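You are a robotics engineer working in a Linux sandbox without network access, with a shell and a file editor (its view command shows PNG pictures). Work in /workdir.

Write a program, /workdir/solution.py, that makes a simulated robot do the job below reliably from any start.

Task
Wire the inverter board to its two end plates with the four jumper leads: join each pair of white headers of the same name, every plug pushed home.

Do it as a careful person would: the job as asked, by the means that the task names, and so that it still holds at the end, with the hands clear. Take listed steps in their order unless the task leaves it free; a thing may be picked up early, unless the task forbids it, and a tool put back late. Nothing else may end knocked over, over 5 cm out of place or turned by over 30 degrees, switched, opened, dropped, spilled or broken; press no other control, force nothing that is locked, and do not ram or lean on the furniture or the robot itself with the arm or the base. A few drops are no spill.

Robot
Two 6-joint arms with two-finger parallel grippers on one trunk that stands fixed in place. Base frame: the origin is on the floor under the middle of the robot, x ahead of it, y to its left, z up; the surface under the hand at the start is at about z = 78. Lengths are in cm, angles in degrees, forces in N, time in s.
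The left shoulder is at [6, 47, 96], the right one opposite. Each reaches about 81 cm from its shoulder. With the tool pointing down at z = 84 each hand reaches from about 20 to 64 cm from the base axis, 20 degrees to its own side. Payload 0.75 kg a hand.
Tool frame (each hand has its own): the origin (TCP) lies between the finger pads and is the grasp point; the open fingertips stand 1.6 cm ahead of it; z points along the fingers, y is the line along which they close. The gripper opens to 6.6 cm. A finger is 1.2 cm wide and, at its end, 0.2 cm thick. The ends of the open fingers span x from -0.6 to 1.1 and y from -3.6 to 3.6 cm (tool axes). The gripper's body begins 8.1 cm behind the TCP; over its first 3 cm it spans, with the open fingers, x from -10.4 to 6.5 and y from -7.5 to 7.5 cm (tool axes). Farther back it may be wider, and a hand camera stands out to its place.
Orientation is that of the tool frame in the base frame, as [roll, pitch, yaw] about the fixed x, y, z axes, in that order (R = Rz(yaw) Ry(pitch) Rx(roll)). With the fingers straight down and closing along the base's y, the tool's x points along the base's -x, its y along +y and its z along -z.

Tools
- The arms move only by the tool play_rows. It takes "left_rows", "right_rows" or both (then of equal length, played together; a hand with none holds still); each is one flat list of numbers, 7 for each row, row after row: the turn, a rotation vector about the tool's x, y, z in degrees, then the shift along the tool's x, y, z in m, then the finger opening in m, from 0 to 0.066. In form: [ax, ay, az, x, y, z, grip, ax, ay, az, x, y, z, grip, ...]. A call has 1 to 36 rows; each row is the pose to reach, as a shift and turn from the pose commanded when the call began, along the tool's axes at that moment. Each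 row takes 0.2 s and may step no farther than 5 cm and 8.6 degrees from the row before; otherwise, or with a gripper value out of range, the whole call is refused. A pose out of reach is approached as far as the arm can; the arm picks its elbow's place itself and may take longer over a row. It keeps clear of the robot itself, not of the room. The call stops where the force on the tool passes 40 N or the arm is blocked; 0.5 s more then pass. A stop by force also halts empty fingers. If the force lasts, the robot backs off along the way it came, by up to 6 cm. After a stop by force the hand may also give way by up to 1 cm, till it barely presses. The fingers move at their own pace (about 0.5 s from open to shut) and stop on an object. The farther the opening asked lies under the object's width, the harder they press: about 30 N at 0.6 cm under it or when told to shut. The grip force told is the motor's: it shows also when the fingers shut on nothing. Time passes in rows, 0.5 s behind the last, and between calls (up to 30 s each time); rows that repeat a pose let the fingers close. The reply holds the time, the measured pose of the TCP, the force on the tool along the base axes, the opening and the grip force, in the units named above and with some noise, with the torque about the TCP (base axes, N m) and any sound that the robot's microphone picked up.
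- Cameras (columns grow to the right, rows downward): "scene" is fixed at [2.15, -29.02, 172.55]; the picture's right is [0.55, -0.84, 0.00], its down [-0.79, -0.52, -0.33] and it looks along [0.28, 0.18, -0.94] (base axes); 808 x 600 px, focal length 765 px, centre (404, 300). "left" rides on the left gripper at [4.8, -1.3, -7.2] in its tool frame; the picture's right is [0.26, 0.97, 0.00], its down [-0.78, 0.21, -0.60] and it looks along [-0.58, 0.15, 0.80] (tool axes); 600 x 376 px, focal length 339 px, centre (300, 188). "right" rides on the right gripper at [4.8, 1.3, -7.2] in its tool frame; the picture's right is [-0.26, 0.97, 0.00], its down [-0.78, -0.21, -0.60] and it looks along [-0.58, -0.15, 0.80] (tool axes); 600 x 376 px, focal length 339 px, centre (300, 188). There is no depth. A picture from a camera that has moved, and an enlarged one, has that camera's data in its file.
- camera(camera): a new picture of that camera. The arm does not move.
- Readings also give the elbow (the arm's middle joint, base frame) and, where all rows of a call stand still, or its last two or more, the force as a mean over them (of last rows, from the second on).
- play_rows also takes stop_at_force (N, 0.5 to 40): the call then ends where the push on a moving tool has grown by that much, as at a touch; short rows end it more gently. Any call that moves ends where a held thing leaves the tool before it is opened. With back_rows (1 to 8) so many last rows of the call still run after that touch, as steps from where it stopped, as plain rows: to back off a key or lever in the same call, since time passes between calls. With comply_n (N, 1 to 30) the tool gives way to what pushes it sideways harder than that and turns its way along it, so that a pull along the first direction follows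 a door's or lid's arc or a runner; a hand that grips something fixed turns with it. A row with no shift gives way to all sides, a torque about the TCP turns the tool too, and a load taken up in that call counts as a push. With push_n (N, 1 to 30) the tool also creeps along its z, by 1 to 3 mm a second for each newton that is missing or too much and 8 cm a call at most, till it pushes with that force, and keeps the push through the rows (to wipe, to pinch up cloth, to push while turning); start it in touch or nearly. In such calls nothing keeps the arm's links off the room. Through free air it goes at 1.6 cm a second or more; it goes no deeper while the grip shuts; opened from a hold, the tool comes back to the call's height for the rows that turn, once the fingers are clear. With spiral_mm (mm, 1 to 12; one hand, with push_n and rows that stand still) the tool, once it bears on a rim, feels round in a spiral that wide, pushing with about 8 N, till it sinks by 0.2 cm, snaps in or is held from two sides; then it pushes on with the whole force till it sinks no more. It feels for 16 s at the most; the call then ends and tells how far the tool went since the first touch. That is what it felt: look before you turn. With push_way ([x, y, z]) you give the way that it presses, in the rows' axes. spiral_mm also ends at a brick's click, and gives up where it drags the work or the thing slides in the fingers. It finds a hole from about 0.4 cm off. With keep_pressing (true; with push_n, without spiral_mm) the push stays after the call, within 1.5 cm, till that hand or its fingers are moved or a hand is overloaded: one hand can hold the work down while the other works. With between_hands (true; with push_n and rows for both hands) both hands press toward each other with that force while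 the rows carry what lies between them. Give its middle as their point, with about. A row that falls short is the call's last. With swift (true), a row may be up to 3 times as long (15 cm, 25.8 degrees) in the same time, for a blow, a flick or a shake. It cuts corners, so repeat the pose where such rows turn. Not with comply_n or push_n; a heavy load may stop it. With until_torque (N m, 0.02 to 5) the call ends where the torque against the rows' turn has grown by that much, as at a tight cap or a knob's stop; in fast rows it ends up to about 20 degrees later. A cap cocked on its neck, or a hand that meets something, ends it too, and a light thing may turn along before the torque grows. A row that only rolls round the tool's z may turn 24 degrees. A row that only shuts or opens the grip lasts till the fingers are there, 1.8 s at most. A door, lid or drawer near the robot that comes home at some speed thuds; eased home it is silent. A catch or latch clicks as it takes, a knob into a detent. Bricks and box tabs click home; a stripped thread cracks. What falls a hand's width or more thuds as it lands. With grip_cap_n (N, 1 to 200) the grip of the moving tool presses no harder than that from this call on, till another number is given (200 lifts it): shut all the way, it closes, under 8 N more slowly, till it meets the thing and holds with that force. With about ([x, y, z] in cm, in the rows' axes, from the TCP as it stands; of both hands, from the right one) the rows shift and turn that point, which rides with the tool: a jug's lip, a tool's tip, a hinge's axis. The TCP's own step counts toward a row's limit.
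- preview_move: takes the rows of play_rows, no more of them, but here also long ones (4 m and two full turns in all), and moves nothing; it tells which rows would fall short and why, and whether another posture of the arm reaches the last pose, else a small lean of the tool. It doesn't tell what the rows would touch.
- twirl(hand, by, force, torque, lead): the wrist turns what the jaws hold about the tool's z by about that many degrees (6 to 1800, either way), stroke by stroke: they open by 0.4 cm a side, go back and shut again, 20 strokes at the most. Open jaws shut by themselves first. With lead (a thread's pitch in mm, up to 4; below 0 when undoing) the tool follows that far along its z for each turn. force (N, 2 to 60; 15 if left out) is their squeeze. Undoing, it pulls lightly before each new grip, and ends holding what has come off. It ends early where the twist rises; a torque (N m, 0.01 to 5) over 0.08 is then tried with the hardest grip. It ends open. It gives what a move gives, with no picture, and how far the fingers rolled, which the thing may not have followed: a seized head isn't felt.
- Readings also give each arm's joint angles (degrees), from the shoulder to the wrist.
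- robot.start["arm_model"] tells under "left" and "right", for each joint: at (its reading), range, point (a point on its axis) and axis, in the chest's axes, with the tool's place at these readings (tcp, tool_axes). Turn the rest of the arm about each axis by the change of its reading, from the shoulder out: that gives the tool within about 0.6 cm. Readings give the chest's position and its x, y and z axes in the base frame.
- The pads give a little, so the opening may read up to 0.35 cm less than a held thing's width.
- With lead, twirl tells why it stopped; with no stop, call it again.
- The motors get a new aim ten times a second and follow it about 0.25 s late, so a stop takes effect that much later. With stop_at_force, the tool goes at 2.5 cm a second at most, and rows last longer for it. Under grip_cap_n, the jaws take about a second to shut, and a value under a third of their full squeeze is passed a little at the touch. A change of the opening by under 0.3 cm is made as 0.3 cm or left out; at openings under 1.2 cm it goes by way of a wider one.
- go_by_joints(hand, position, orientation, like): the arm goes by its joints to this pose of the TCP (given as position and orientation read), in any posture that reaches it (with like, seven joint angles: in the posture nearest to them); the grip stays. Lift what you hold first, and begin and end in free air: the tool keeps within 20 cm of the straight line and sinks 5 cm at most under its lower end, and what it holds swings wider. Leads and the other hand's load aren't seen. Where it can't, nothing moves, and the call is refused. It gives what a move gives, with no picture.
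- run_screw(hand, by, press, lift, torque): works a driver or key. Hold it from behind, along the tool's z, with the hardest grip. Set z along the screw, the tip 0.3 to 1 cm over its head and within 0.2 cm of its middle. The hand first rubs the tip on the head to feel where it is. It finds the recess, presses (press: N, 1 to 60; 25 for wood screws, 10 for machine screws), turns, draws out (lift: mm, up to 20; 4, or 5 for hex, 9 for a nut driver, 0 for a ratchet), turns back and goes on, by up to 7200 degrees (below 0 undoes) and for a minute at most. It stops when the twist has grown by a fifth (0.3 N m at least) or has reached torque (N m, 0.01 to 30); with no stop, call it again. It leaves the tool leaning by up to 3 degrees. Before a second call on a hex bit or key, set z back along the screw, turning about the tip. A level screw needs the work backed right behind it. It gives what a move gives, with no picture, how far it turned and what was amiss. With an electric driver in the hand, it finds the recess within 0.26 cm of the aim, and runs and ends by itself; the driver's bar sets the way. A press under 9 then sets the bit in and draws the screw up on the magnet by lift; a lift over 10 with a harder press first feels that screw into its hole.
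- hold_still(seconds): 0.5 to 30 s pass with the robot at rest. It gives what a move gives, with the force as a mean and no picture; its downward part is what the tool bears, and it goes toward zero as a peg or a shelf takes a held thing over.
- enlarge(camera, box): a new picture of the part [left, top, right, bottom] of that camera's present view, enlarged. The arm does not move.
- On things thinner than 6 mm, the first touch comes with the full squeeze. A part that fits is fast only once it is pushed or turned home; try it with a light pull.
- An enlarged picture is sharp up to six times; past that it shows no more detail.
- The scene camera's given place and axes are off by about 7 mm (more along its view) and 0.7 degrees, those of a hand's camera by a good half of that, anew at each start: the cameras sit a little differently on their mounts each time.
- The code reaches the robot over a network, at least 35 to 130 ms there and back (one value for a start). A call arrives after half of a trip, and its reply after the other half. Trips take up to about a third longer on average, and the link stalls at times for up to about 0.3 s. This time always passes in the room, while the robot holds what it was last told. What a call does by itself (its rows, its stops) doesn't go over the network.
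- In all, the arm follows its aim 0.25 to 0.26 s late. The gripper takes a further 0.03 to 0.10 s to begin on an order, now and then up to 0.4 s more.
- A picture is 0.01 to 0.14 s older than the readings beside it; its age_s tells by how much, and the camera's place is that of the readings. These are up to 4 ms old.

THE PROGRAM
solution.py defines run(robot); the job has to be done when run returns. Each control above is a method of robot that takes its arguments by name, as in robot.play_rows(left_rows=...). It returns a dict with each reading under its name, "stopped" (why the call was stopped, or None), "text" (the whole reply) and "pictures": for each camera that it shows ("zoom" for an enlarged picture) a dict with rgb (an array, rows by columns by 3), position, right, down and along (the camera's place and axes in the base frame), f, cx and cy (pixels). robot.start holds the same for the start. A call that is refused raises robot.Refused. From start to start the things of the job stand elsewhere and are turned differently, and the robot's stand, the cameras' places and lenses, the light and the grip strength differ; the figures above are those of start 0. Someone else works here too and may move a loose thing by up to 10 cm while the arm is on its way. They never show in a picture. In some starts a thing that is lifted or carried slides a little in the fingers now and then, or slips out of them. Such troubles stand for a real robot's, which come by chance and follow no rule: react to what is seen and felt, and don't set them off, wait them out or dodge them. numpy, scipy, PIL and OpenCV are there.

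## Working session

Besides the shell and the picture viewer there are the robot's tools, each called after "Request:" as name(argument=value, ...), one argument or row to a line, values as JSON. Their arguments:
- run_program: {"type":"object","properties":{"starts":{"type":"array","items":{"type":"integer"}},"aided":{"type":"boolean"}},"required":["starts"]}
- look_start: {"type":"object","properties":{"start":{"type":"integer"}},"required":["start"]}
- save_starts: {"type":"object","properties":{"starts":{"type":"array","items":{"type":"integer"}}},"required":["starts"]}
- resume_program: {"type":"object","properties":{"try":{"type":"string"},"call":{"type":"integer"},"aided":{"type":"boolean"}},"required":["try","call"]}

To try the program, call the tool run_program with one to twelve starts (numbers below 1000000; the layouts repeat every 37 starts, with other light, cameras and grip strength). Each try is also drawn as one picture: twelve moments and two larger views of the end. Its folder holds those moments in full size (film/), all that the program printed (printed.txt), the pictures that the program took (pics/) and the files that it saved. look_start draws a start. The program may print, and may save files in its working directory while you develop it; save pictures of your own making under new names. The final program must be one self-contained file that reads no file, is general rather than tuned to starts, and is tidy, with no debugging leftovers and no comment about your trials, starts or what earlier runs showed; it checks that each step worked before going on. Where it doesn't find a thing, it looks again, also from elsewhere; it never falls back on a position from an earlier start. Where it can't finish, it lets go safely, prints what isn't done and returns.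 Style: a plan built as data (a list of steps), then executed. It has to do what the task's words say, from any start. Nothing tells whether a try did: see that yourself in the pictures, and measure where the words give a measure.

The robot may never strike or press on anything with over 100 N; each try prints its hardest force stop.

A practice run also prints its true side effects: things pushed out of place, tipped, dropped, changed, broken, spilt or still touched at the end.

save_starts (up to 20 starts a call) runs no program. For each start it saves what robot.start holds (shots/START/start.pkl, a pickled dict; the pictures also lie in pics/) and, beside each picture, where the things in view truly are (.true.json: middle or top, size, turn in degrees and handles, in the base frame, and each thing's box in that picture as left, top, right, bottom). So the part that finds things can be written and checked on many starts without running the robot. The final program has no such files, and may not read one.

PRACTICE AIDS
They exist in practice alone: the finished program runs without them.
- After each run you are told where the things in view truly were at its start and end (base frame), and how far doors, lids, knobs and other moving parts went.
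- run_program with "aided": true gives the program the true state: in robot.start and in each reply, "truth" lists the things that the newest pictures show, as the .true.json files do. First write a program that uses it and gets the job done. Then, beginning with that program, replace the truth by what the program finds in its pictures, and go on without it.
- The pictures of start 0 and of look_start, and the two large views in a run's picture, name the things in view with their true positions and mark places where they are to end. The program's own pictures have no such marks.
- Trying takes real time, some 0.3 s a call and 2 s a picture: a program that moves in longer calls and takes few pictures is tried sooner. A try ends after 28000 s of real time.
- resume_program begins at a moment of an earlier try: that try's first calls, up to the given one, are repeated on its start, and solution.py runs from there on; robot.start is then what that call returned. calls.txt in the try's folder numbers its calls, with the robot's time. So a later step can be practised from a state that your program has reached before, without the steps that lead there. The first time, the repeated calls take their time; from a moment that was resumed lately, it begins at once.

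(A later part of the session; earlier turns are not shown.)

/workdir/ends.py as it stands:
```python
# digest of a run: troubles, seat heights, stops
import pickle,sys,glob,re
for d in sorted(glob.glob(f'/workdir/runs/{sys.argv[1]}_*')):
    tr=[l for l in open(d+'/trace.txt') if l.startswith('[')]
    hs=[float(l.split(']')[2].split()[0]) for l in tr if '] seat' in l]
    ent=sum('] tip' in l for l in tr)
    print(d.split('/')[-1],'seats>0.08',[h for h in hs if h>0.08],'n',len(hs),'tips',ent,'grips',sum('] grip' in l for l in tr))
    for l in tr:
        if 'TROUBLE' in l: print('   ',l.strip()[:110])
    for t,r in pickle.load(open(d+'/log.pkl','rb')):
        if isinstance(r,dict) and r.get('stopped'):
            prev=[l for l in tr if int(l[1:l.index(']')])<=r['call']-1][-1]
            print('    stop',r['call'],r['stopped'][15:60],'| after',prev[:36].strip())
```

Request:
run_program(
  starts=[7,12,15,16,17,19,21,22],
)

```text
start 7: the program ran to its end; ended at 661 s after 618 calls; force stops 3, the hardest at 40 N; side effects: none; picture: runs/038_start7/film.png
truly, at the start (base frame, cm): jumper lead middle [27.4, 21.4, 78.2]; white jumper plug middle [29.2, 31.8, 78.4], turned 170.0 degrees; white jumper plug middle [25.6, 11.1, 78.4], turned -10.0 degrees; jumper lead middle [30.0, -12.4, 78.2]; white jumper plug middle [28.6, -2.0, 78.4], turned -173.0 degrees; white jumper plug middle [31.3, -22.8, 78.4], turned 7.0 degrees; jumper lead middle [32.6, 21.2, 78.2]; white jumper plug middle [32.4, 31.7, 78.4], turned -179.0 degrees; white jumper plug middle [32.8, 10.7, 78.4], turned 1.0 degrees; jumper lead middle [34.3, -10.9, 78.2]; white jumper plug middle [31.9, -0.7, 78.4], turned -167.0 degrees; white jumper plug middle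 [36.7, -21.2, 78.4], turned 13.0 degrees; wiring chart middle [53.1, 16.5, 84.2], turned -90.0 degrees; ink pad middle [59.0, 33.8, 78.8], turned -90.0 degrees; terminal knob middle [57.8, 23.5, 79.1], turned -90.0 degrees; fan plate of the leaning inverter of the left stac middle [61.4, 21.1, 79.8], turned -90.0 degrees
truly, at the end (base frame, cm): jumper lead middle [39.6, 20.0, 85.6]; white jumper plug middle [38.8, 25.0, 80.8], turned -90.0 degrees; white jumper plug middle [38.8, 15.0, 80.7], turned -90.0 degrees; jumper lead middle [39.7, -6.0, 85.5]; white jumper plug middle [38.8, -1.0, 80.7], turned -90.0 degrees; white jumper plug middle [38.8, -11.0, 80.7], turned -90.0 degrees; jumper lead middle [39.4, 16.0, 85.6]; white jumper plug middle [38.8, 21.0, 80.7], turned -90.0 degrees; white jumper plug middle [38.8, 11.0, 80.7], turned -90.0 degrees; jumper lead middle [39.5, -2.0, 85.6]; white jumper plug middle [38.8, 3.0, 80.7], turned -88.0 degrees; white jumper plug middle [38.8, -7.0, 80.7], turned -90.0 degrees; ink pad middle [59.0, 33.8, 78.8], turned -90.0 degrees; wiring chart middle [53.1, 16.5, 84.2], turned -90.0 degrees; terminal knob middle [57.8, 23.5, 79.1], turned -90.0 degrees; red rocker switch of the inverter in work middle [61.8, -18.3, 79.8], turned to -11.0 degrees (shut -11.0, open 11.0)
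truly, parts that move: red rocker switch of the inverter in work turns from -11 (shut) to 11 (open) degrees: -11 at the start, -11 to -11 on the way, -11 at the end

start 12: the program ran to its end; ended at 481 s after 421 calls; force stops 0; side effects: none; picture: runs/038_start12/film.png
truly, at the start (base frame, cm): jumper lead middle [39.0, 17.9, 78.2]; white jumper plug middle [38.1, 28.3, 78.4], turned -175.0 degrees; white jumper plug middle [39.9, 7.4, 78.4], turned 5.0 degrees; jumper lead middle [43.5, -17.8, 78.3]; white jumper plug middle [37.7, -9.1, 78.7], turned -146.0 degrees; white jumper plug middle [49.3, -26.5, 78.4], turned 34.0 degrees; jumper lead middle [42.6, 18.8, 78.2]; white jumper plug middle [41.8, 29.3, 78.4], turned -176.0 degrees; white jumper plug middle [43.4, 8.4, 78.4], turned 4.0 degrees; jumper lead middle [37.3, -9.6, 78.2]; white jumper plug middle [38.6, 0.8, 78.4], turned 173.0 degrees; white jumper plug middle [36.0, -20.0, 78.4], turned -7.0 degrees; wiring chart middle [63.1, 11.5, 84.2], turned -90.0 degrees; route card middle [63.8, -8.0, 78.1], turned -87.0 degrees; terminal knob middle [67.8, 18.4, 79.1], turned -90.0 degrees
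truly, at the end (base frame, cm): jumper lead middle [49.6, 10.9, 85.5]; white jumper plug middle [48.8, 16.0, 80.7], turned -90.0 degrees; white jumper plug middle [48.8, 6.0, 80.7], turned -90.0 degrees; jumper lead middle [49.4, -11.0, 85.6]; white jumper plug middle [48.8, -6.0, 80.7], turned -91.0 degrees; white jumper plug middle [48.8, -16.0, 80.7], turned -90.0 degrees; jumper lead middle [49.8, 14.9, 85.5]; white jumper plug middle [48.8, 20.0, 80.7], turned -90.0 degrees; white jumper plug middle [48.8, 10.0, 80.7], turned -90.0 degrees; jumper lead middle [49.2, -7.0, 85.6]; white jumper plug middle [48.8, -2.0, 80.7], turned -91.0 degrees; white jumper plug middle [48.8, -12.0, 80.7], turned -90.0 degrees; ink pad middle [69.0, 28.8, 78.8], turned -90.0 degrees; wiring chart middle [63.1, 11.5, 84.2], turned -90.0 degrees; red rocker switch of the inverter in work middle [71.8, -23.3, 79.8], turned to -11.0 degrees (shut -11.0, open 11.0); terminal knob middle [67.8, 18.4, 79.1], turned -90.0 degrees
truly, parts that move: red rocker switch of the inverter in work turns from -11 (shut) to 11 (open) degrees: -11 at the start, -11 to -11 on the way, -11 at the end; fan rotor of the leaning inverter of the left stac turns from 0 (shut) to 360 (open) degrees: 0 at the start, 0 to 0 on the way, 0 at the end; fan rotor of the flat inverter of the left stack turns from 0 (shut) to 360 (open) degrees: 0 at the start, 0 to 0 on the way, 0 at the end

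start 15: the program ran to its end; ended at 474 s after 418 calls; force stops 0; side effects: none; picture: runs/038_start15/film.png
truly, at the start (base frame, cm): jumper lead middle [27.4, 14.5, 78.2]; white jumper plug middle [29.0, 24.8, 78.4], turned 172.0 degrees; white jumper plug middle [25.9, 4.1, 78.4], turned -8.0 degrees; jumper lead middle [33.6, -14.9, 78.2]; white jumper plug middle [29.2, -5.4, 78.4], turned -154.0 degrees; white jumper plug middle [37.5, -24.6, 78.4], turned 20.0 degrees; jumper lead middle [31.0, 18.9, 78.2]; white jumper plug middle [31.5, 29.4, 78.4], turned 177.0 degrees; white jumper plug middle [30.5, 8.4, 78.4], turned -3.0 degrees; jumper lead middle [29.5, -6.5, 78.8]; white jumper plug middle [28.8, 3.9, 78.4], turned -172.0 degrees; white jumper plug middle [29.1, -17.0, 78.4], turned -5.0 degrees; wiring chart middle [53.1, 11.5, 84.2], turned -90.0 degrees; route card middle [53.8, -8.0, 78.1], turned -87.0 degrees; fan plate of the leaning inverter of the left stac middle [61.4, 16.1, 79.8], turned -90.0 degrees; terminal knob middle [58.5, 2.4, 79.1], turned -90.0 degrees
truly, at the end (base frame, cm): jumper lead middle [39.4, 11.0, 85.6]; white jumper plug middle [38.8, 16.0, 80.7], turned -90.0 degrees; white jumper plug middle [38.8, 6.0, 80.7], turned -90.0 degrees; jumper lead middle [39.5, -7.0, 85.6]; white jumper plug middle [38.8, -2.0, 80.7], turned -90.0 degrees; white jumper plug middle [38.8, -12.0, 80.7], turned -90.0 degrees; jumper lead middle [39.6, 14.9, 85.5]; white jumper plug middle [38.8, 20.0, 80.7], turned -90.0 degrees; white jumper plug middle [38.8, 10.0, 80.7], turned -90.0 degrees; jumper lead middle [39.7, -11.0, 85.5]; white jumper plug middle [38.8, -6.0, 80.7], turned -89.0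 degrees; white jumper plug middle [38.8, -16.0, 80.7], turned -90.0 degrees; ink pad middle [59.0, 28.8, 78.8], turned -90.0 degrees; wiring chart middle [53.1, 11.5, 84.2], turned -90.0 degrees; outlet plate of the inverter in work middle [63.8, -26.5, 79.1], turned 90.0 degrees
truly, parts that move: red rocker switch of the inverter in work turns from -11 (shut) to 11 (open) degrees: -11 at the start, -11 to -11 on the way, -11 at the end; fan rotor of the leaning inverter of the left stac turns from 0 (shut) to 360 (open) degrees: 0 at the start, 0 to 0 on the way, 0 at the end; fan rotor of the flat inverter of the left stack turns from 0 (shut) to 360 (open) degrees: 0 at the start, 0 to 0 on the way, 0 at the end

start 16: the program ran to its end; ended at 441 s after 385 calls; force stops 0; side effects: none; picture: runs/038_start16/film.png
truly, at the start (base frame, cm): jumper lead middle [35.9, 17.9, 78.2]; white jumper plug middle [36.2, 28.4, 78.4], turned 178.0 degrees; white jumper plug middle [35.6, 7.4, 78.4], turned -2.0 degrees; jumper lead middle [43.2, -12.7, 78.2]; white jumper plug middle [38.9, -3.1, 78.4], turned -155.0 degrees; white jumper plug middle [47.0, -22.4, 78.4], turned 18.0 degrees; jumper lead middle [41.5, 18.1, 78.2]; white jumper plug middle [42.4, 28.5, 78.4], turned 175.0 degrees; white jumper plug middle [40.6, 7.6, 78.4], turned -5.0 degrees; jumper lead middle [42.1, -7.3, 78.4]; white jumper plug middle [43.8, 3.1, 78.4], turned 172.0 degrees; white jumper plug middle [40.3, -17.6, 78.4], turned -10.0 degrees; wiring chart middle [63.1, 11.5, 84.2], turned -90.0 degrees; terminal knob middle [67.8, 18.4, 79.1], turned -90.0 degrees; ink pad middle [69.0, 28.8, 78.8], turned -90.0 degrees; fan plate of the leaning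 inverter of the left stac middle [71.4, 16.0, 79.8], turned -90.0 degrees
truly, at the end (base frame, cm): jumper lead middle [49.4, 11.0, 85.6]; white jumper plug middle [48.8, 16.0, 80.7], turned -89.0 degrees; white jumper plug middle [48.8, 6.0, 80.7], turned -90.0 degrees; jumper lead middle [49.6, -11.0, 85.6]; white jumper plug middle [48.8, -6.0, 80.7], turned -90.0 degrees; white jumper plug middle [48.8, -16.0, 80.7], turned -90.0 degrees; jumper lead middle [49.5, 14.9, 85.5]; white jumper plug middle [48.8, 20.0, 80.7], turned -90.0 degrees; white jumper plug middle [48.8, 10.0, 80.7], turned -90.0 degrees; jumper lead middle [49.4, -7.0, 85.6]; white jumper plug middle [48.8, -2.0, 80.7], turned -90.0 degrees; white jumper plug middle [48.8, -12.0, 80.7], turned -90.0 degrees; ink pad middle [69.0, 28.8, 78.8], turned -90.0 degrees; wiring chart middle [63.1, 11.5, 84.2], turned -90.0 degrees; red rocker switch of the inverter in work middle [71.8, -23.3, 79.8], turned to -11.0 degrees (shut -11.0, open 11.0); terminal knob middle [67.8, 18.4, 79.1], turned -90.0 degrees
truly, parts that move: red rocker switch of the inverter in work turns from -11 (shut) to 11 (open) degrees: -11 at the start, -11 to -11 on the way, -11 at the end

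start 17: the program ran to its end; ended at 752 s after 640 calls; force stops 0; side effects: none; picture: runs/038_start17/film.png
truly, at the start (base frame, cm): jumper lead middle [25.6, -2.8, 78.2]; white jumper plug middle [25.6, 7.7, 78.4], turned 180.0 degrees; white jumper plug middle [25.6, -13.3, 78.4], turned 0.0 degrees; jumper lead middle [31.2, -34.9, 78.2]; white jumper plug middle [28.9, -24.7, 78.4], turned -168.0 degrees; white jumper plug middle [33.4, -45.2, 78.4], turned 12.0 degrees; jumper lead middle [28.5, 1.5, 78.2]; white jumper plug middle [27.1, 11.9, 78.4], turned -172.0 degrees; white jumper plug middle [29.9, -8.9, 78.4], turned 8.0 degrees; jumper lead middle [31.7, -28.3, 78.3]; white jumper plug middle [32.7, -17.9, 78.4], turned 174.0 degrees; white jumper plug middle [30.6, -38.7, 78.4], turned -7.0 degrees; wiring chart middle [53.1, -3.5, 84.2], turned -90.0 degrees; terminal knob middle [57.7, 3.5, 79.1], turned -90.0 degrees; fan plate of the leaning inverter of the left stac middle [61.4, 1.1, 79.8], turned -90.0 degrees; ink pad middle [59.0, 13.8, 78.8], turned -90.0 degrees
truly, at the end (base frame, cm): jumper lead middle [39.3, -4.0, 85.6]; white jumper plug middle [38.8, 1.0, 80.7], turned -90.0 degrees; white jumper plug middle [38.8, -9.0, 80.7], turned -89.0 degrees; jumper lead middle [39.4, -21.9, 85.6]; white jumper plug middle [38.8, -17.0, 80.7], turned -89.0 degrees; white jumper plug middle [38.8, -27.0, 80.7], turned -90.0 degrees; jumper lead middle [39.5, 0.0, 85.6]; white jumper plug middle [38.8, 5.0, 80.7], turned -90.0 degrees; white jumper plug middle [38.8, -5.0, 80.7], turned -89.0 degrees; jumper lead middle [39.5, -25.9, 85.5]; white jumper plug middle [38.8, -21.0, 80.7], turned -89.0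 degrees; white jumper plug middle [38.8, -31.0, 80.7], turned -89.0 degrees; red rocker switch of the inverter in work middle [61.8, -38.3, 79.8], turned to -11.0 degrees (shut -11.0, open 11.0); ink pad middle [59.0, 13.8, 78.8], turned -90.0 degrees; outlet plate of the inverter in work middle [63.8, -41.5, 79.1], turned 90.0 degrees; route card middle [53.8, -23.0, 78.1], turned -87.0 degrees
truly, parts that move: red rocker switch of the inverter in work turns from -11 (shut) to 11 (open) degrees: -11 at the start, -11 to -11 on the way, -11 at the end
second_end ('left', 1): the fingertips were not found in the picture
second_end ('left', 1): the fingertips were not found in the picture
first_end ('right', 0): the plug is not where it was seen
second_end ('right', 0): the lead's free plug was not found before the jig

start 19: the program ran to its end; ended at 481 s after 421 calls; force stops 0; side effects: none; picture: runs/038_start19/film.png
truly, at the start (base frame, cm): jumper lead middle [44.2, 24.5, 78.3]; white jumper plug middle [49.6, 33.5, 78.4], turned 147.0 degrees; white jumper plug middle [39.0, 15.4, 78.6], turned -30.0 degrees; jumper lead middle [36.3, -6.9, 78.2]; white jumper plug middle [37.3, 3.5, 78.4], turned 175.0 degrees; white jumper plug middle [35.4, -17.3, 78.4], turned -5.0 degrees; jumper lead middle [38.8, 17.8, 78.2]; white jumper plug middle [40.1, 28.2, 78.4], turned 173.0 degrees; white jumper plug middle [37.6, 7.4, 78.4], turned -7.0 degrees; jumper lead middle [45.0, -9.1, 78.2]; white jumper plug middle [43.7, 1.3, 78.4], turned -172.0 degrees; white jumper plug middle [46.4, -19.4, 78.4], turned 8.0 degrees; wiring chart middle [63.1, 16.5, 84.2], turned -90.0 degrees; route card middle [63.8, -3.0, 78.1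], turned -87.0 degrees; terminal knob middle [67.8, 23.4, 79.1], turned -90.0 degrees; terminal knob middle [68.5, 7.4, 79.1], turned -90.0 degrees
truly, at the end (base frame, cm): jumper lead middle [49.8, 20.0, 85.5]; white jumper plug middle [48.8, 25.0, 80.7], turned -90.0 degrees; white jumper plug middle [48.8, 15.0, 80.7], turned -90.0 degrees; jumper lead middle [49.8, -6.3, 85.0]; white jumper plug middle [48.8, -1.0, 80.7], turned -90.0 degrees; white jumper plug middle [48.8, -11.0, 80.7], turned -90.0 degrees; jumper lead middle [49.6, 16.0, 85.5]; white jumper plug middle [48.8, 21.0, 80.7], turned -89.0 degrees; white jumper plug middle [48.8, 11.0, 80.7], turned -90.0 degrees; jumper lead middle [49.6, -2.1, 85.5]; white jumper plug middle [48.8, 3.0, 80.7], turned -90.0 degrees; white jumper plug middle [48.8, -7.0, 80.7], turned -90.0 degrees; ink pad middle [69.0, 33.8, 78.8], turned -90.0 degrees; red rocker switch of the inverter in work middle [71.8, -18.3, 79.8], turned to -11.0 degrees (shut -11.0, open 11.0); wiring chart middle [63.1, 16.5, 84.2], turned -90.0 degrees; terminal knob middle [67.8, 23.4, 79.1], turned -90.0 degrees
truly, parts that move: red rocker switch of the inverter in work turns from -11 (shut) to 11 (open) degrees: -11 at the start, -11 to -11 on the way, -11 at the end

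start 21: the program ran to its end; ended at 466 s after 403 calls; force stops 0; side effects: none; picture: runs/038_start21/film.png
truly, at the start (base frame, cm): jumper lead middle [31.8, 14.0, 78.2]; white jumper plug middle [31.0, 24.4, 78.4], turned -176.0 degrees; white jumper plug middle [32.6, 3.5, 78.4], turned 4.0 degrees; jumper lead middle [36.0, -19.7, 78.3]; white jumper plug middle [35.0, -9.3, 78.8], turned -173.0 degrees; white jumper plug middle [36.9, -30.2, 78.4], turned 5.0 degrees; jumper lead middle [35.9, 12.2, 78.2]; white jumper plug middle [34.2, 22.5, 78.4], turned -171.0 degrees; white jumper plug middle [37.5, 1.8, 78.4], turned 9.0 degrees; jumper lead middle [35.4, -15.3, 78.2]; white jumper plug middle [34.9, -4.8, 78.4], turned -177.0 degrees; white jumper plug middle [35.8, -25.8, 78.4], turned 3.0 degrees; wiring chart middle [58.1, 6.5, 84.2], turned -90.0 degrees; route card middle [58.8, -13.0, 78.1], turned -87.0 degrees; red rocker switch of the inverter in work middle [66.8, -28.3, 79.8], turned to -11.0 degrees (shut -11.0, open 11.0); ink pad middle [64.0, 23.8, 78.8], turned -90.0 degrees
truly, at the end (base frame, cm): jumper lead middle [44.4, 6.0, 85.6]; white jumper plug middle [43.8, 11.0, 80.7], turned -90.0 degrees; white jumper plug middle [43.8, 1.0, 80.7], turned -90.0 degrees; jumper lead middle [44.7, -16.0, 85.5]; white jumper plug middle [43.8, -11.0, 80.7], turned -90.0 degrees; white jumper plug middle [43.8, -21.0, 80.7], turned -90.0 degrees; jumper lead middle [44.5, 9.9, 85.5]; white jumper plug middle [43.8, 15.0, 80.7], turned -90.0 degrees; white jumper plug middle [43.8, 5.0, 80.7], turned -90.0 degrees; jumper lead middle [44.5, -12.0, 85.6]; white jumper plug middle [43.8, -7.0, 80.7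], turned -90.0 degrees; white jumper plug middle [43.8, -17.0, 80.7], turned -90.0 degrees; ink pad middle [64.0, 23.8, 78.8], turned -90.0 degrees; wiring chart middle [58.1, 6.5, 84.2], turned -90.0 degrees; red rocker switch of the inverter in work middle [66.8, -28.3, 79.8], turned to -11.0 degrees (shut -11.0, open 11.0); outlet plate of the inverter in work middle [68.8, -31.5, 79.1], turned 90.0 degrees
truly, parts that move: red rocker switch of the inverter in work turns from -11 (shut) to 11 (open) degrees: -11 at the start, -11 to -11 on the way, -11 at the end

start 22: the program ran to its end; ended at 505 s after 422 calls; force stops 0; side effects: none; picture: runs/038_start22/film.png
truly, at the start (base frame, cm): jumper lead middle [34.4, 8.7, 78.3]; white jumper plug middle [34.1, 19.1, 78.7], turned -179.0 degrees; white jumper plug middle [34.7, -1.8, 78.4], turned 1.0 degrees; jumper lead middle [31.3, -19.1, 78.2]; white jumper plug middle [32.0, -8.6, 78.4], turned 176.0 degrees; white jumper plug middle [30.5, -29.5, 78.4], turned -4.0 degrees; jumper lead middle [34.9, 14.7, 78.2]; white jumper plug middle [33.5, 25.1, 78.4], turned -173.0 degrees; white jumper plug middle [36.2, 4.3, 78.4], turned 7.0 degrees; jumper lead middle [37.6, -19.6, 78.2]; white jumper plug middle [36.0, -9.2, 78.4], turned -171.0 degrees; white jumper plug middle [39.3, -29.9, 78.4], turned 9.0 degrees; route card middle [58.8, -13.0, 78.1], turned -87.0 degrees; red rocker switch of the inverter in work middle [66.8, -28.3, 79.8], turned to -11.0 degrees (shut -11.0, open 11.0); terminal knob middle [63.5, -2.6, 79.1], turned -90.0 degrees; wiring chart middle [58.1, 6.5, 84.2], turned -90.0 degrees
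truly, at the end (base frame, cm): jumper lead middle [44.6, 10.0, 85.5]; white jumper plug middle [43.8, 15.0, 80.7], turned -90.0 degrees; white jumper plug middle [43.8, 5.0, 80.7], turned -90.0 degrees; jumper lead middle [44.3, -11.9, 85.6]; white jumper plug middle [43.8, -7.0, 80.7], turned -90.0 degrees; white jumper plug middle [43.8, -17.0, 80.7], turned -90.0 degrees; jumper lead middle [44.5, 6.0, 85.6]; white jumper plug middle [43.8, 11.0, 80.7], turned -90.0 degrees; white jumper plug middle [43.8, 1.0, 80.7], turned -90.0 degrees; jumper lead middle [44.5, -15.9, 85.5]; white jumper plug middle [43.8, -11.0, 80.7], turned -90.0 degrees; white jumper plug middle [43.8, -21.0, 80.7], turned -90.0 degrees; ink pad middle [64.0, 23.8, 78.8], turned -90.0 degrees; wiring chart middle [58.1, 6.5, 84.2], turned -90.0 degrees; red rocker switch of the inverter in work middle [66.8, -28.3, 79.8], turned to -11.0 degrees (shut -11.0, open 11.0)
truly, parts that move: red rocker switch of the inverter in work turns from -11 (shut) to 11 (open) degrees: -11 at the start, -11 to -11 on the way, -11 at the end; fan rotor of the leaning inverter of the left stac turns from 0 (shut) to 360 (open) degrees: 0 at the start, 0 to 0 on the way, 0 at the end
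```

```bash
cd /workdir && cp -r src tmp/src_038 && python ends.py 038; grep -a "pushed\|seat\|grasp\|landed" runs/038_start7/trace.txt | awk -F'[][]' '$2>=60 && $2<=150' | cut -c1-110; grep -a -v "mating\|tip\|pushed\|header\|seat\|landed" runs/038_start17/trace.txt | grep -a -B2 "TROUBLE" | cut -c1-170
```

```text
038_start12 seats>0.08 [] n 16 tips 61 grips 8
038_start15 seats>0.08 [] n 16 tips 52 grips 9
038_start16 seats>0.08 [] n 16 tips 48 grips 8
038_start17 seats>0.08 [] n 18 tips 89 grips 10
    [185] TROUBLE the fingertips were not found in the picture
    [194] TROUBLE the fingertips were not found in the picture
    [308] TROUBLE the plug is not where it was seen
    [407] TROUBLE the lead's free plug was not found before the jig
038_start19 seats>0.08 [] n 16 tips 61 grips 8
038_start21 seats>0.08 [] n 16 tips 56 grips 8
038_start22 seats>0.08 [] n 16 tips 58 grips 8
038_start7 seats>0.08 [0.4, 0.37, 0.16, 0.11, 0.48, 0.47, 0.44, 0.39] n 23 tips 109 grips 12
    stop 74 5 (left hand): the force on the tool passed i | after [73] pushed 14 False 0.23
    stop 103 2 (left hand): the force on the tool passed i | after [102] pushed 19 False 0.5
    stop 183 4 (left hand): the force on the tool passed i | after [182] pushed 24 True 0.41
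[69] pushed 4 False 0.66
[71] pushed 9 False 0.42
[73] pushed 14 False 0.23
[75] pushed 19 False 0.22
[80] seat 0.72 [-0.05 -0.17 -0.   -0.05  0.31  0.31] 0.4 0.74 [ 89.47 194.88 192.69]
[81] grasp 0.0 48 0
[87] grasp 0.0 48 0
[92] landed [-0.12 -0.24  0.07]
[96] pushed 4 False 0.69
[98] pushed 9 False 0.68
[100] pushed 14 False 0.6
[102] pushed 19 False 0.5
[104] pushed 24 False 0.43
[109] seat 0.74 [-0.02 -0.13  0.12 -0.03  0.93  0.1 ] 0.37 0.8 [ 91.24 190.21 191.17]
[110] grasp 0.0 48 0
[116] grasp 0.0 48 0
[121] landed [ 0.01 -0.06  0.05]
[125] pushed 4 False 0.67
[127] pushed 9 False 0.55
[129] pushed 14 True 0.49
[131] pushed 19 True 0.4
[136] seat 0.94 [-0.04 -0.14  0.12  0.   -0.33  0.12] 0.08 0.79 [ 89.53 193.78 192.44]
[140] grasp 0.69 55 0
[142] grasp 1.45 55 16
[150] landed [-0.07  0.1   0.  ]
[308] plug 0.59 [ 0.33  3.72  0.34 -0.08  0.75 -2.27]
first_end ('right', 0): the plug is not where it was seen
[308] TROUBLE the plug is not where it was seen
--
[407] ends [(array([ 38.4 , -20.25,  77.82]), array([-0.01,  0.94, -0.34]), array([-0.52,  0.29,  0.81]), 0.44)] [-1.53 -7.2  -2.66]
second_end ('right', 0): the lead's free plug was not found before the jig
[407] TROUBLE the lead's free plug was not found before the jig
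```

```bash
cd /workdir && ls && wc -l src/*.py && cat build.sh && cat src/10_base.py src/20_arm.py
```

```text
an1.py
an2.py
an3.py
build.sh
cal.py
calfing.py
calhead.py
calplug.py
e1.py
e2.py
e3.py
e4.py
ed.py
ends.py
exp.py
exp_full.py
expl.py
ins.py
ins2.py
kin.py
layouts.py
lib.py
lib0.py
mkenter.sh
mont.py
pics
plotlay.py
proto.py
res.py
runs
shots
show.py
solution.py
src
st.sh
start0
stops.py
t1.py
t10.py
t11.py
t12.py
t13.py
t14.py
t15.py
t2.py
t3.py
t4.py
t5.py
t6.py
t7.py
t8.py
t_jig.py
t_leads.py
tmp
tr.sh
   87 src/10_base.py
  219 src/20_arm.py
  236 src/30_vision.py
   63 src/35_shapes.py
   83 src/40_hand.py
   75 src/50_jig.py
  174 src/55_leads.py
  148 src/70_station.py
  139 src/72_take.py
  273 src/74_plug.py
  153 src/76_ends.py
   98 src/80_plan.py
  101 src/90_dev.py
 1849 total
#!/bin/bash
cd /workdir; cat src/[1-8]*.py src/90_dev.py ${1:-exp.py} > solution.py
import contextlib
import itertools

import cv2
import numpy as np
from scipy.spatial.transform import Rotation

X, Y, Z = np.eye(3)
BENCH = 78.0            # height of the bench top
OPEN = 6.6              # widest finger opening


# ---------------------------------------------------------------- geometry

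def unit(v):
    v = np.asarray(v, float)
    return v / np.linalg.norm(v, axis=-1, keepdims=True)


def frame(axes=np.eye(3), origin=(0, 0, 0)):
    """A 4x4 pose from its axes (columns) and its origin."""
    T = np.eye(4)
    T[:3, :3], T[:3, 3] = axes, origin
    return T


def shift(v):
    return frame(origin=v)


def turn(axis, degrees):
    return frame(Rotation.from_rotvec(unit(axis) * np.radians(degrees)).as_matrix())


def turn_about(point, axis, degrees):
    return shift(point) @ turn(axis, degrees) @ shift(-np.asarray(point))


def inverse(T):
    return frame(T[:3, :3].T, -T[:3, :3].T @ T[:3, 3])


def place(T, points):
    return np.asarray(points, float) @ T[:3, :3].T + T[:3, 3]


def rotvec(R):
    return Rotation.from_matrix(R[:3, :3]).as_rotvec()


def nudge(T, step):
    """T moved by step[:3] and turned about its own origin by step[3:] (base axes, radians)."""
    return frame(Rotation.from_rotvec(step[3:6]).as_matrix() @ T[:3, :3], T[:3, 3] + step[:3])


def offset(A, B):
    """The step that nudges pose A onto pose B."""
    return np.r_[B[:3, 3] - A[:3, 3], rotvec(B[:3, :3] @ A[:3, :3].T)]


def gap(A, B):
    """Distance (cm) and angle (degrees) between two poses."""
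    step = offset(A, B)
    return np.linalg.norm(step[:3]), np.degrees(np.linalg.norm(step[3:]))


def axes_from(x, z):
    """Right-handed axes with the given z and an x as near to the given one as may be."""
    z = unit(z)
    y = unit(np.cross(z, x))
    return np.c_[np.cross(y, z), y, z]


class Trouble(Exception):
    """A step did not work."""


class Stopped(Trouble):
    """A move was cut short."""


class Astray(Trouble):
    """The free plug of a lead that is in at one end cannot be taken where it is."""


class Covered(Trouble):
    """A lead has to wait for one that lies on it."""


# ---------------------------------------------------------------- arms

class Chain:
    """Kinematics of one arm, from the robot's own arm model."""
    JOINTS = [0, 1, 3, 4, 5, 6]
    WEIGHT = np.array([1, 1, 1, 15, 15, 15.0])

    def __init__(self, start, side):
        model = start['arm_model'][side]
        chest = frame(np.array(start['chest axes']).T, start['chest position'])
        self.rest = np.radians(model['at'])[self.JOINTS]
        self.limits = np.radians(model['range'])[self.JOINTS]
        self.limits[4, 0] = np.radians(1)       # the wrist stays bent to one side
        self.points = place(chest, model['point'])[self.JOINTS]
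        self.axes = unit(np.array(model['axis'])[self.JOINTS] @ chest[:3, :3].T)
        tool_axes = Rotation.from_matrix(np.array(model['tool_axes']).T).as_matrix()
        self.tool = chest @ frame(tool_axes, model['tcp'])

    def forward(self, q):
        """Tool pose and Jacobian at joint angles q."""
        T, points, axes = np.eye(4), [], []
        turns = Rotation.from_rotvec(self.axes * (q - self.rest)[:, None]).as_matrix()
        for point, axis, R in zip(self.points, self.axes, turns):
            points.append(place(T, point))
            axes.append(T[:3, :3] @ axis)
            T = T @ frame(R, point - R @ point)
        T = T @ self.tool
        return T, np.vstack([np.cross(axes, T[:3, 3] - np.array(points)).T, np.transpose(axes)])

    def pose(self, q):
        return self.forward(q)[0]

    def solve(self, T, q):
        """Joint angles near q that give tool pose T, or None."""
        for _ in range(40):
            now, J = self.forward(q)
            error, J = offset(now, T) * self.WEIGHT, J * self.WEIGHT[:, None]
            if np.linalg.norm(error) < 1e-3:
                return q
            step = np.linalg.solve(J.T @ J + 0.05 * np.eye(6), J.T @ error)
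            q = q + step / max(1.0, np.abs(step).max() / 0.4)
        return None

    def margin(self, q):
        """Degrees left to the nearest joint limit."""
        return np.degrees(np.minimum(q - self.limits[:, 0], self.limits[:, 1] - q).min())

    def posture(self, T):
        """The usual posture (elbow up, wrist not flipped) for tool pose T, or None."""
        wrist = place(T, [0, 0, -20]) - self.points[0]
        heading = np.arctan2(wrist[1], wrist[0]) * self.axes[0, 2]
        for roll in (0.0, -1.5, 1.5):
            q = self.solve(T, np.array([heading, 0.6, 1.6, roll, 1.0, 0.0]))
            if q is None:
                continue
            q = (q + np.pi) % (2 * np.pi) - np.pi
            if q[4] < 0:
                q[3:] = (np.array([q[3] + np.pi, -q[4], q[5] + np.pi]) + np.pi) % (2 * np.pi) - np.pi
            if self.margin(q) > 0:
                return q
        return None

    def carry(self, q, point, target):
        """q with its first three joints changed so that a point of the tool lies at target."""
        q = q.copy()
        for _ in range(20):
            T, J = self.forward(q)
            lever = T[:3, :3] @ point
            error = target - T[:3, 3] - lever
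            if np.linalg.norm(error) < 1e-3:
                break
            J = J[:3, :3] + np.cross(J[3:, :3].T, lever).T
            q[:3] += np.linalg.solve(J.T @ J + 0.5 * np.eye(3), J.T @ error)
        return q


class Arm:
    """One arm: its readings, and moves that allow for its soft, sticky joints."""
    TRAIL = np.radians([0.18, 0.7, 0.4, 0.2, 0.3, 0.3])     # how far a joint stops short of its aim
    STIFFNESS = np.array([62, 260, 280, 55, 115, 15.0])     # N m for each radian between a joint and its aim
    TIP = np.array([0.25, 0.0, 1.3])                        # the point that paths are laid out for

    def __init__(self, robot, side):
        self.robot, self.side = robot, side
        self.sign = 1 if side == 'left' else -1
        self.chain = Chain(robot.start, side)
        self.read(robot.start)
        self.aim = self.q.copy()        # the joint angles last asked for
        self.unsure = False             # whether the robot may have changed its aim by itself
        self.grip = min(self.width, OPEN)

    def read(self, reply):
        """Take over the readings of a reply."""
        side = self.side
        self.reply = reply
        self.pose = frame(Rotation.from_euler('xyz', reply[side + '_orientation'], degrees=True).as_matrix(),
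                          reply[side + '_position'])
        self.width = reply[side + '_grip_width']
        self.force = np.array(reply[side + '_contact_force'])
        rough = np.radians(reply[side + '_joint angles'])[Chain.JOINTS]
        fine = self.chain.solve(self.pose, rough)
        self.q = fine if fine is not None and np.abs(fine - rough).max() < 0.02 else rough
        return reply

    def heard(self, sound):
        """Whether the last move made this sound."""
        return any(line.startswith('heard') and sound in line for line in self.reply['text'].splitlines())

    def play(self, path, grip=None):
        """Run through a list of joint aims."""
        if grip is not None:
            self.grip = grip
        for first in range(0, len(path), 36):
            part = path[first:first + 36]
            back = inverse(self.chain.pose(self.aim))
            rows = []
            for q in part:
                step = back @ self.chain.pose(q)
                rows += [*np.degrees(rotvec(step)), *step[:3, 3] / 100, self.grip / 100]
            reply = self.read(self.robot.play_rows(**{self.side + '_rows': [float(v) for v in rows]}))
            self.aim = part[-1].copy()
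            if reply['stopped']:
                self.aim, self.unsure = self.q.copy(), True
                raise Stopped(f'the {self.side} arm was stopped')
        return reply

    def renew_aim(self):
        """In free air, where the arm is not where it was sent: swing it to and fro to find the robot's own aim."""
        distance, angle = gap(self.pose, self.chain.pose(self.aim))
        if self.unsure or distance > 1.2 or angle > 2.5:
            middle, trails = self.aim, []
            for swing in -1, 1, -1:
                self.play([middle + swing * 1.6 * self.TRAIL] * 2)
                trails.append(self.aim - self.q)
            DBG('renew', distance, angle, np.degrees(np.mean(trails[1:], 0)))
            self.aim, self.unsure = self.aim - np.mean(trails[1:], 0), False
            self.play([middle] * 2)

    def wait(self, seconds):
        self.read(self.robot.hold_still(seconds=seconds))

    def spaced(self, path, pace):
        """A path from the present aim, cut into rows of at most pace cm."""
        rows, last = [], self.aim
        for q in path:
            distance, angle = gap(self.chain.pose(last), self.chain.pose(q))
            count = int(np.ceil(max(distance / pace, angle / min(7.0, 4 * pace),
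                                    np.degrees(np.abs(q - last).max()) / 10, 1e-6)))
            rows += list(np.linspace(last, q, count + 1)[1:])
            last = q
        return rows

    def leading(self, q, since):
        """The aim that brings the joints to q when they come from since."""
        return q + self.TRAIL * np.clip((q - since) / np.radians(0.2), -1, 1)

    def route(self, via, q_end):
        """Joint path on which the fingertips follow the points via, then go to posture q_end."""
        points = np.array([place(self.pose, self.TIP), *via, place(self.chain.pose(q_end), self.TIP)])
        lengths = np.r_[0, np.cumsum(np.linalg.norm(np.diff(points, axis=0), axis=1) + 1e-3)]
        count = int(max(lengths[-1] / 2.5, np.degrees(np.abs(q_end - self.q).max()) / 6)) + 1
        path = []
        for share in np.linspace(0, 1, count + 1)[1:-1]:
            target = [np.interp(share * lengths[-1], lengths, column) for column in points.T]
            path.append(self.chain.carry(self.q + share * (q_end - self.q), self.TIP, target))
        return path + [q_end]

    def go(self, T, via=(), grip=None, pace=3.0):
        """Move the tool to pose T; the wrist turns evenly on the way."""
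        near = gap(self.pose, T)[1] < 15
        q_end = self.chain.solve(T, self.q) if near else self.chain.posture(T)
        if q_end is None or self.chain.margin(q_end) < 1:
            raise Trouble(f'the {self.side} hand cannot reach {np.round(T[:3, 3], 1)}')
        path = self.route(via, q_end)
        path[-1] = self.leading(q_end, path[-2] if len(path) > 1 else self.q)
        return self.play(self.spaced(path, pace), grip)

    def land(self, T, start):
        """Come slowly from pose start to pose T, aiming off by what the first half of the way has shown."""
        half = nudge(start, offset(start, T) / 2)
        self.go(half, pace=0.5)
        self.go(shift(0.7 * offset(self.pose, half)[:3]) @ T, pace=0.3)

    def bear(self, T, force, point, rows=4):
        """Aim at pose T, which is near, and beyond it so far that a point of the tool pushes with this force."""
        start = self.pose @ shift(point)
        step = offset(start, T @ shift(point))
        path = [self.q]
        for share in np.arange(1, rows + 1) / rows:
            path.append(self.chain.solve(nudge(start, share * step) @ shift(-point), path[-1]))
            if path[-1] is None or self.chain.margin(path[-1]) < 0:
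                raise Trouble(f'the {self.side} hand cannot reach {np.round(T[:3, 3], 1)}')
        J = self.chain.forward(path[-1])[1]
        torques = (J[:3] + np.cross(J[3:].T, T[:3, :3] @ point).T).T @ force / 100
        beyond = self.leading(path[-1], self.q) - path[-1] + torques / self.STIFFNESS
        aims = np.array(path[1:]) + np.linspace(self.aim - self.q, beyond, rows + 1)[1:]
        self.unsure |= self.chain.margin(aims[-1]) < 1
        return self.play(self.spaced(aims, 2.0) + [aims[-1]] * 2)

    def relax(self):
        """Stop pushing: aim at where the joints are."""
        for _ in range(2):
            self.play(self.spaced([self.q], 1.0) + [self.q])

    def reach(self, T):
        """Degrees to spare in the joints at tool pose T; below zero when it is out of reach."""
        q = self.chain.posture(T)
        return -1.0 if q is None else self.chain.margin(q)

    def set_grip(self, width):
        """Move the fingers; where they meet something fixed, the hand gives way and they go on."""
        for _ in range(2):
            try:
                return self.play([self.aim] * 3, width)
            except Stopped:
                pass
        return self.play([self.aim] * 3, width)
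```

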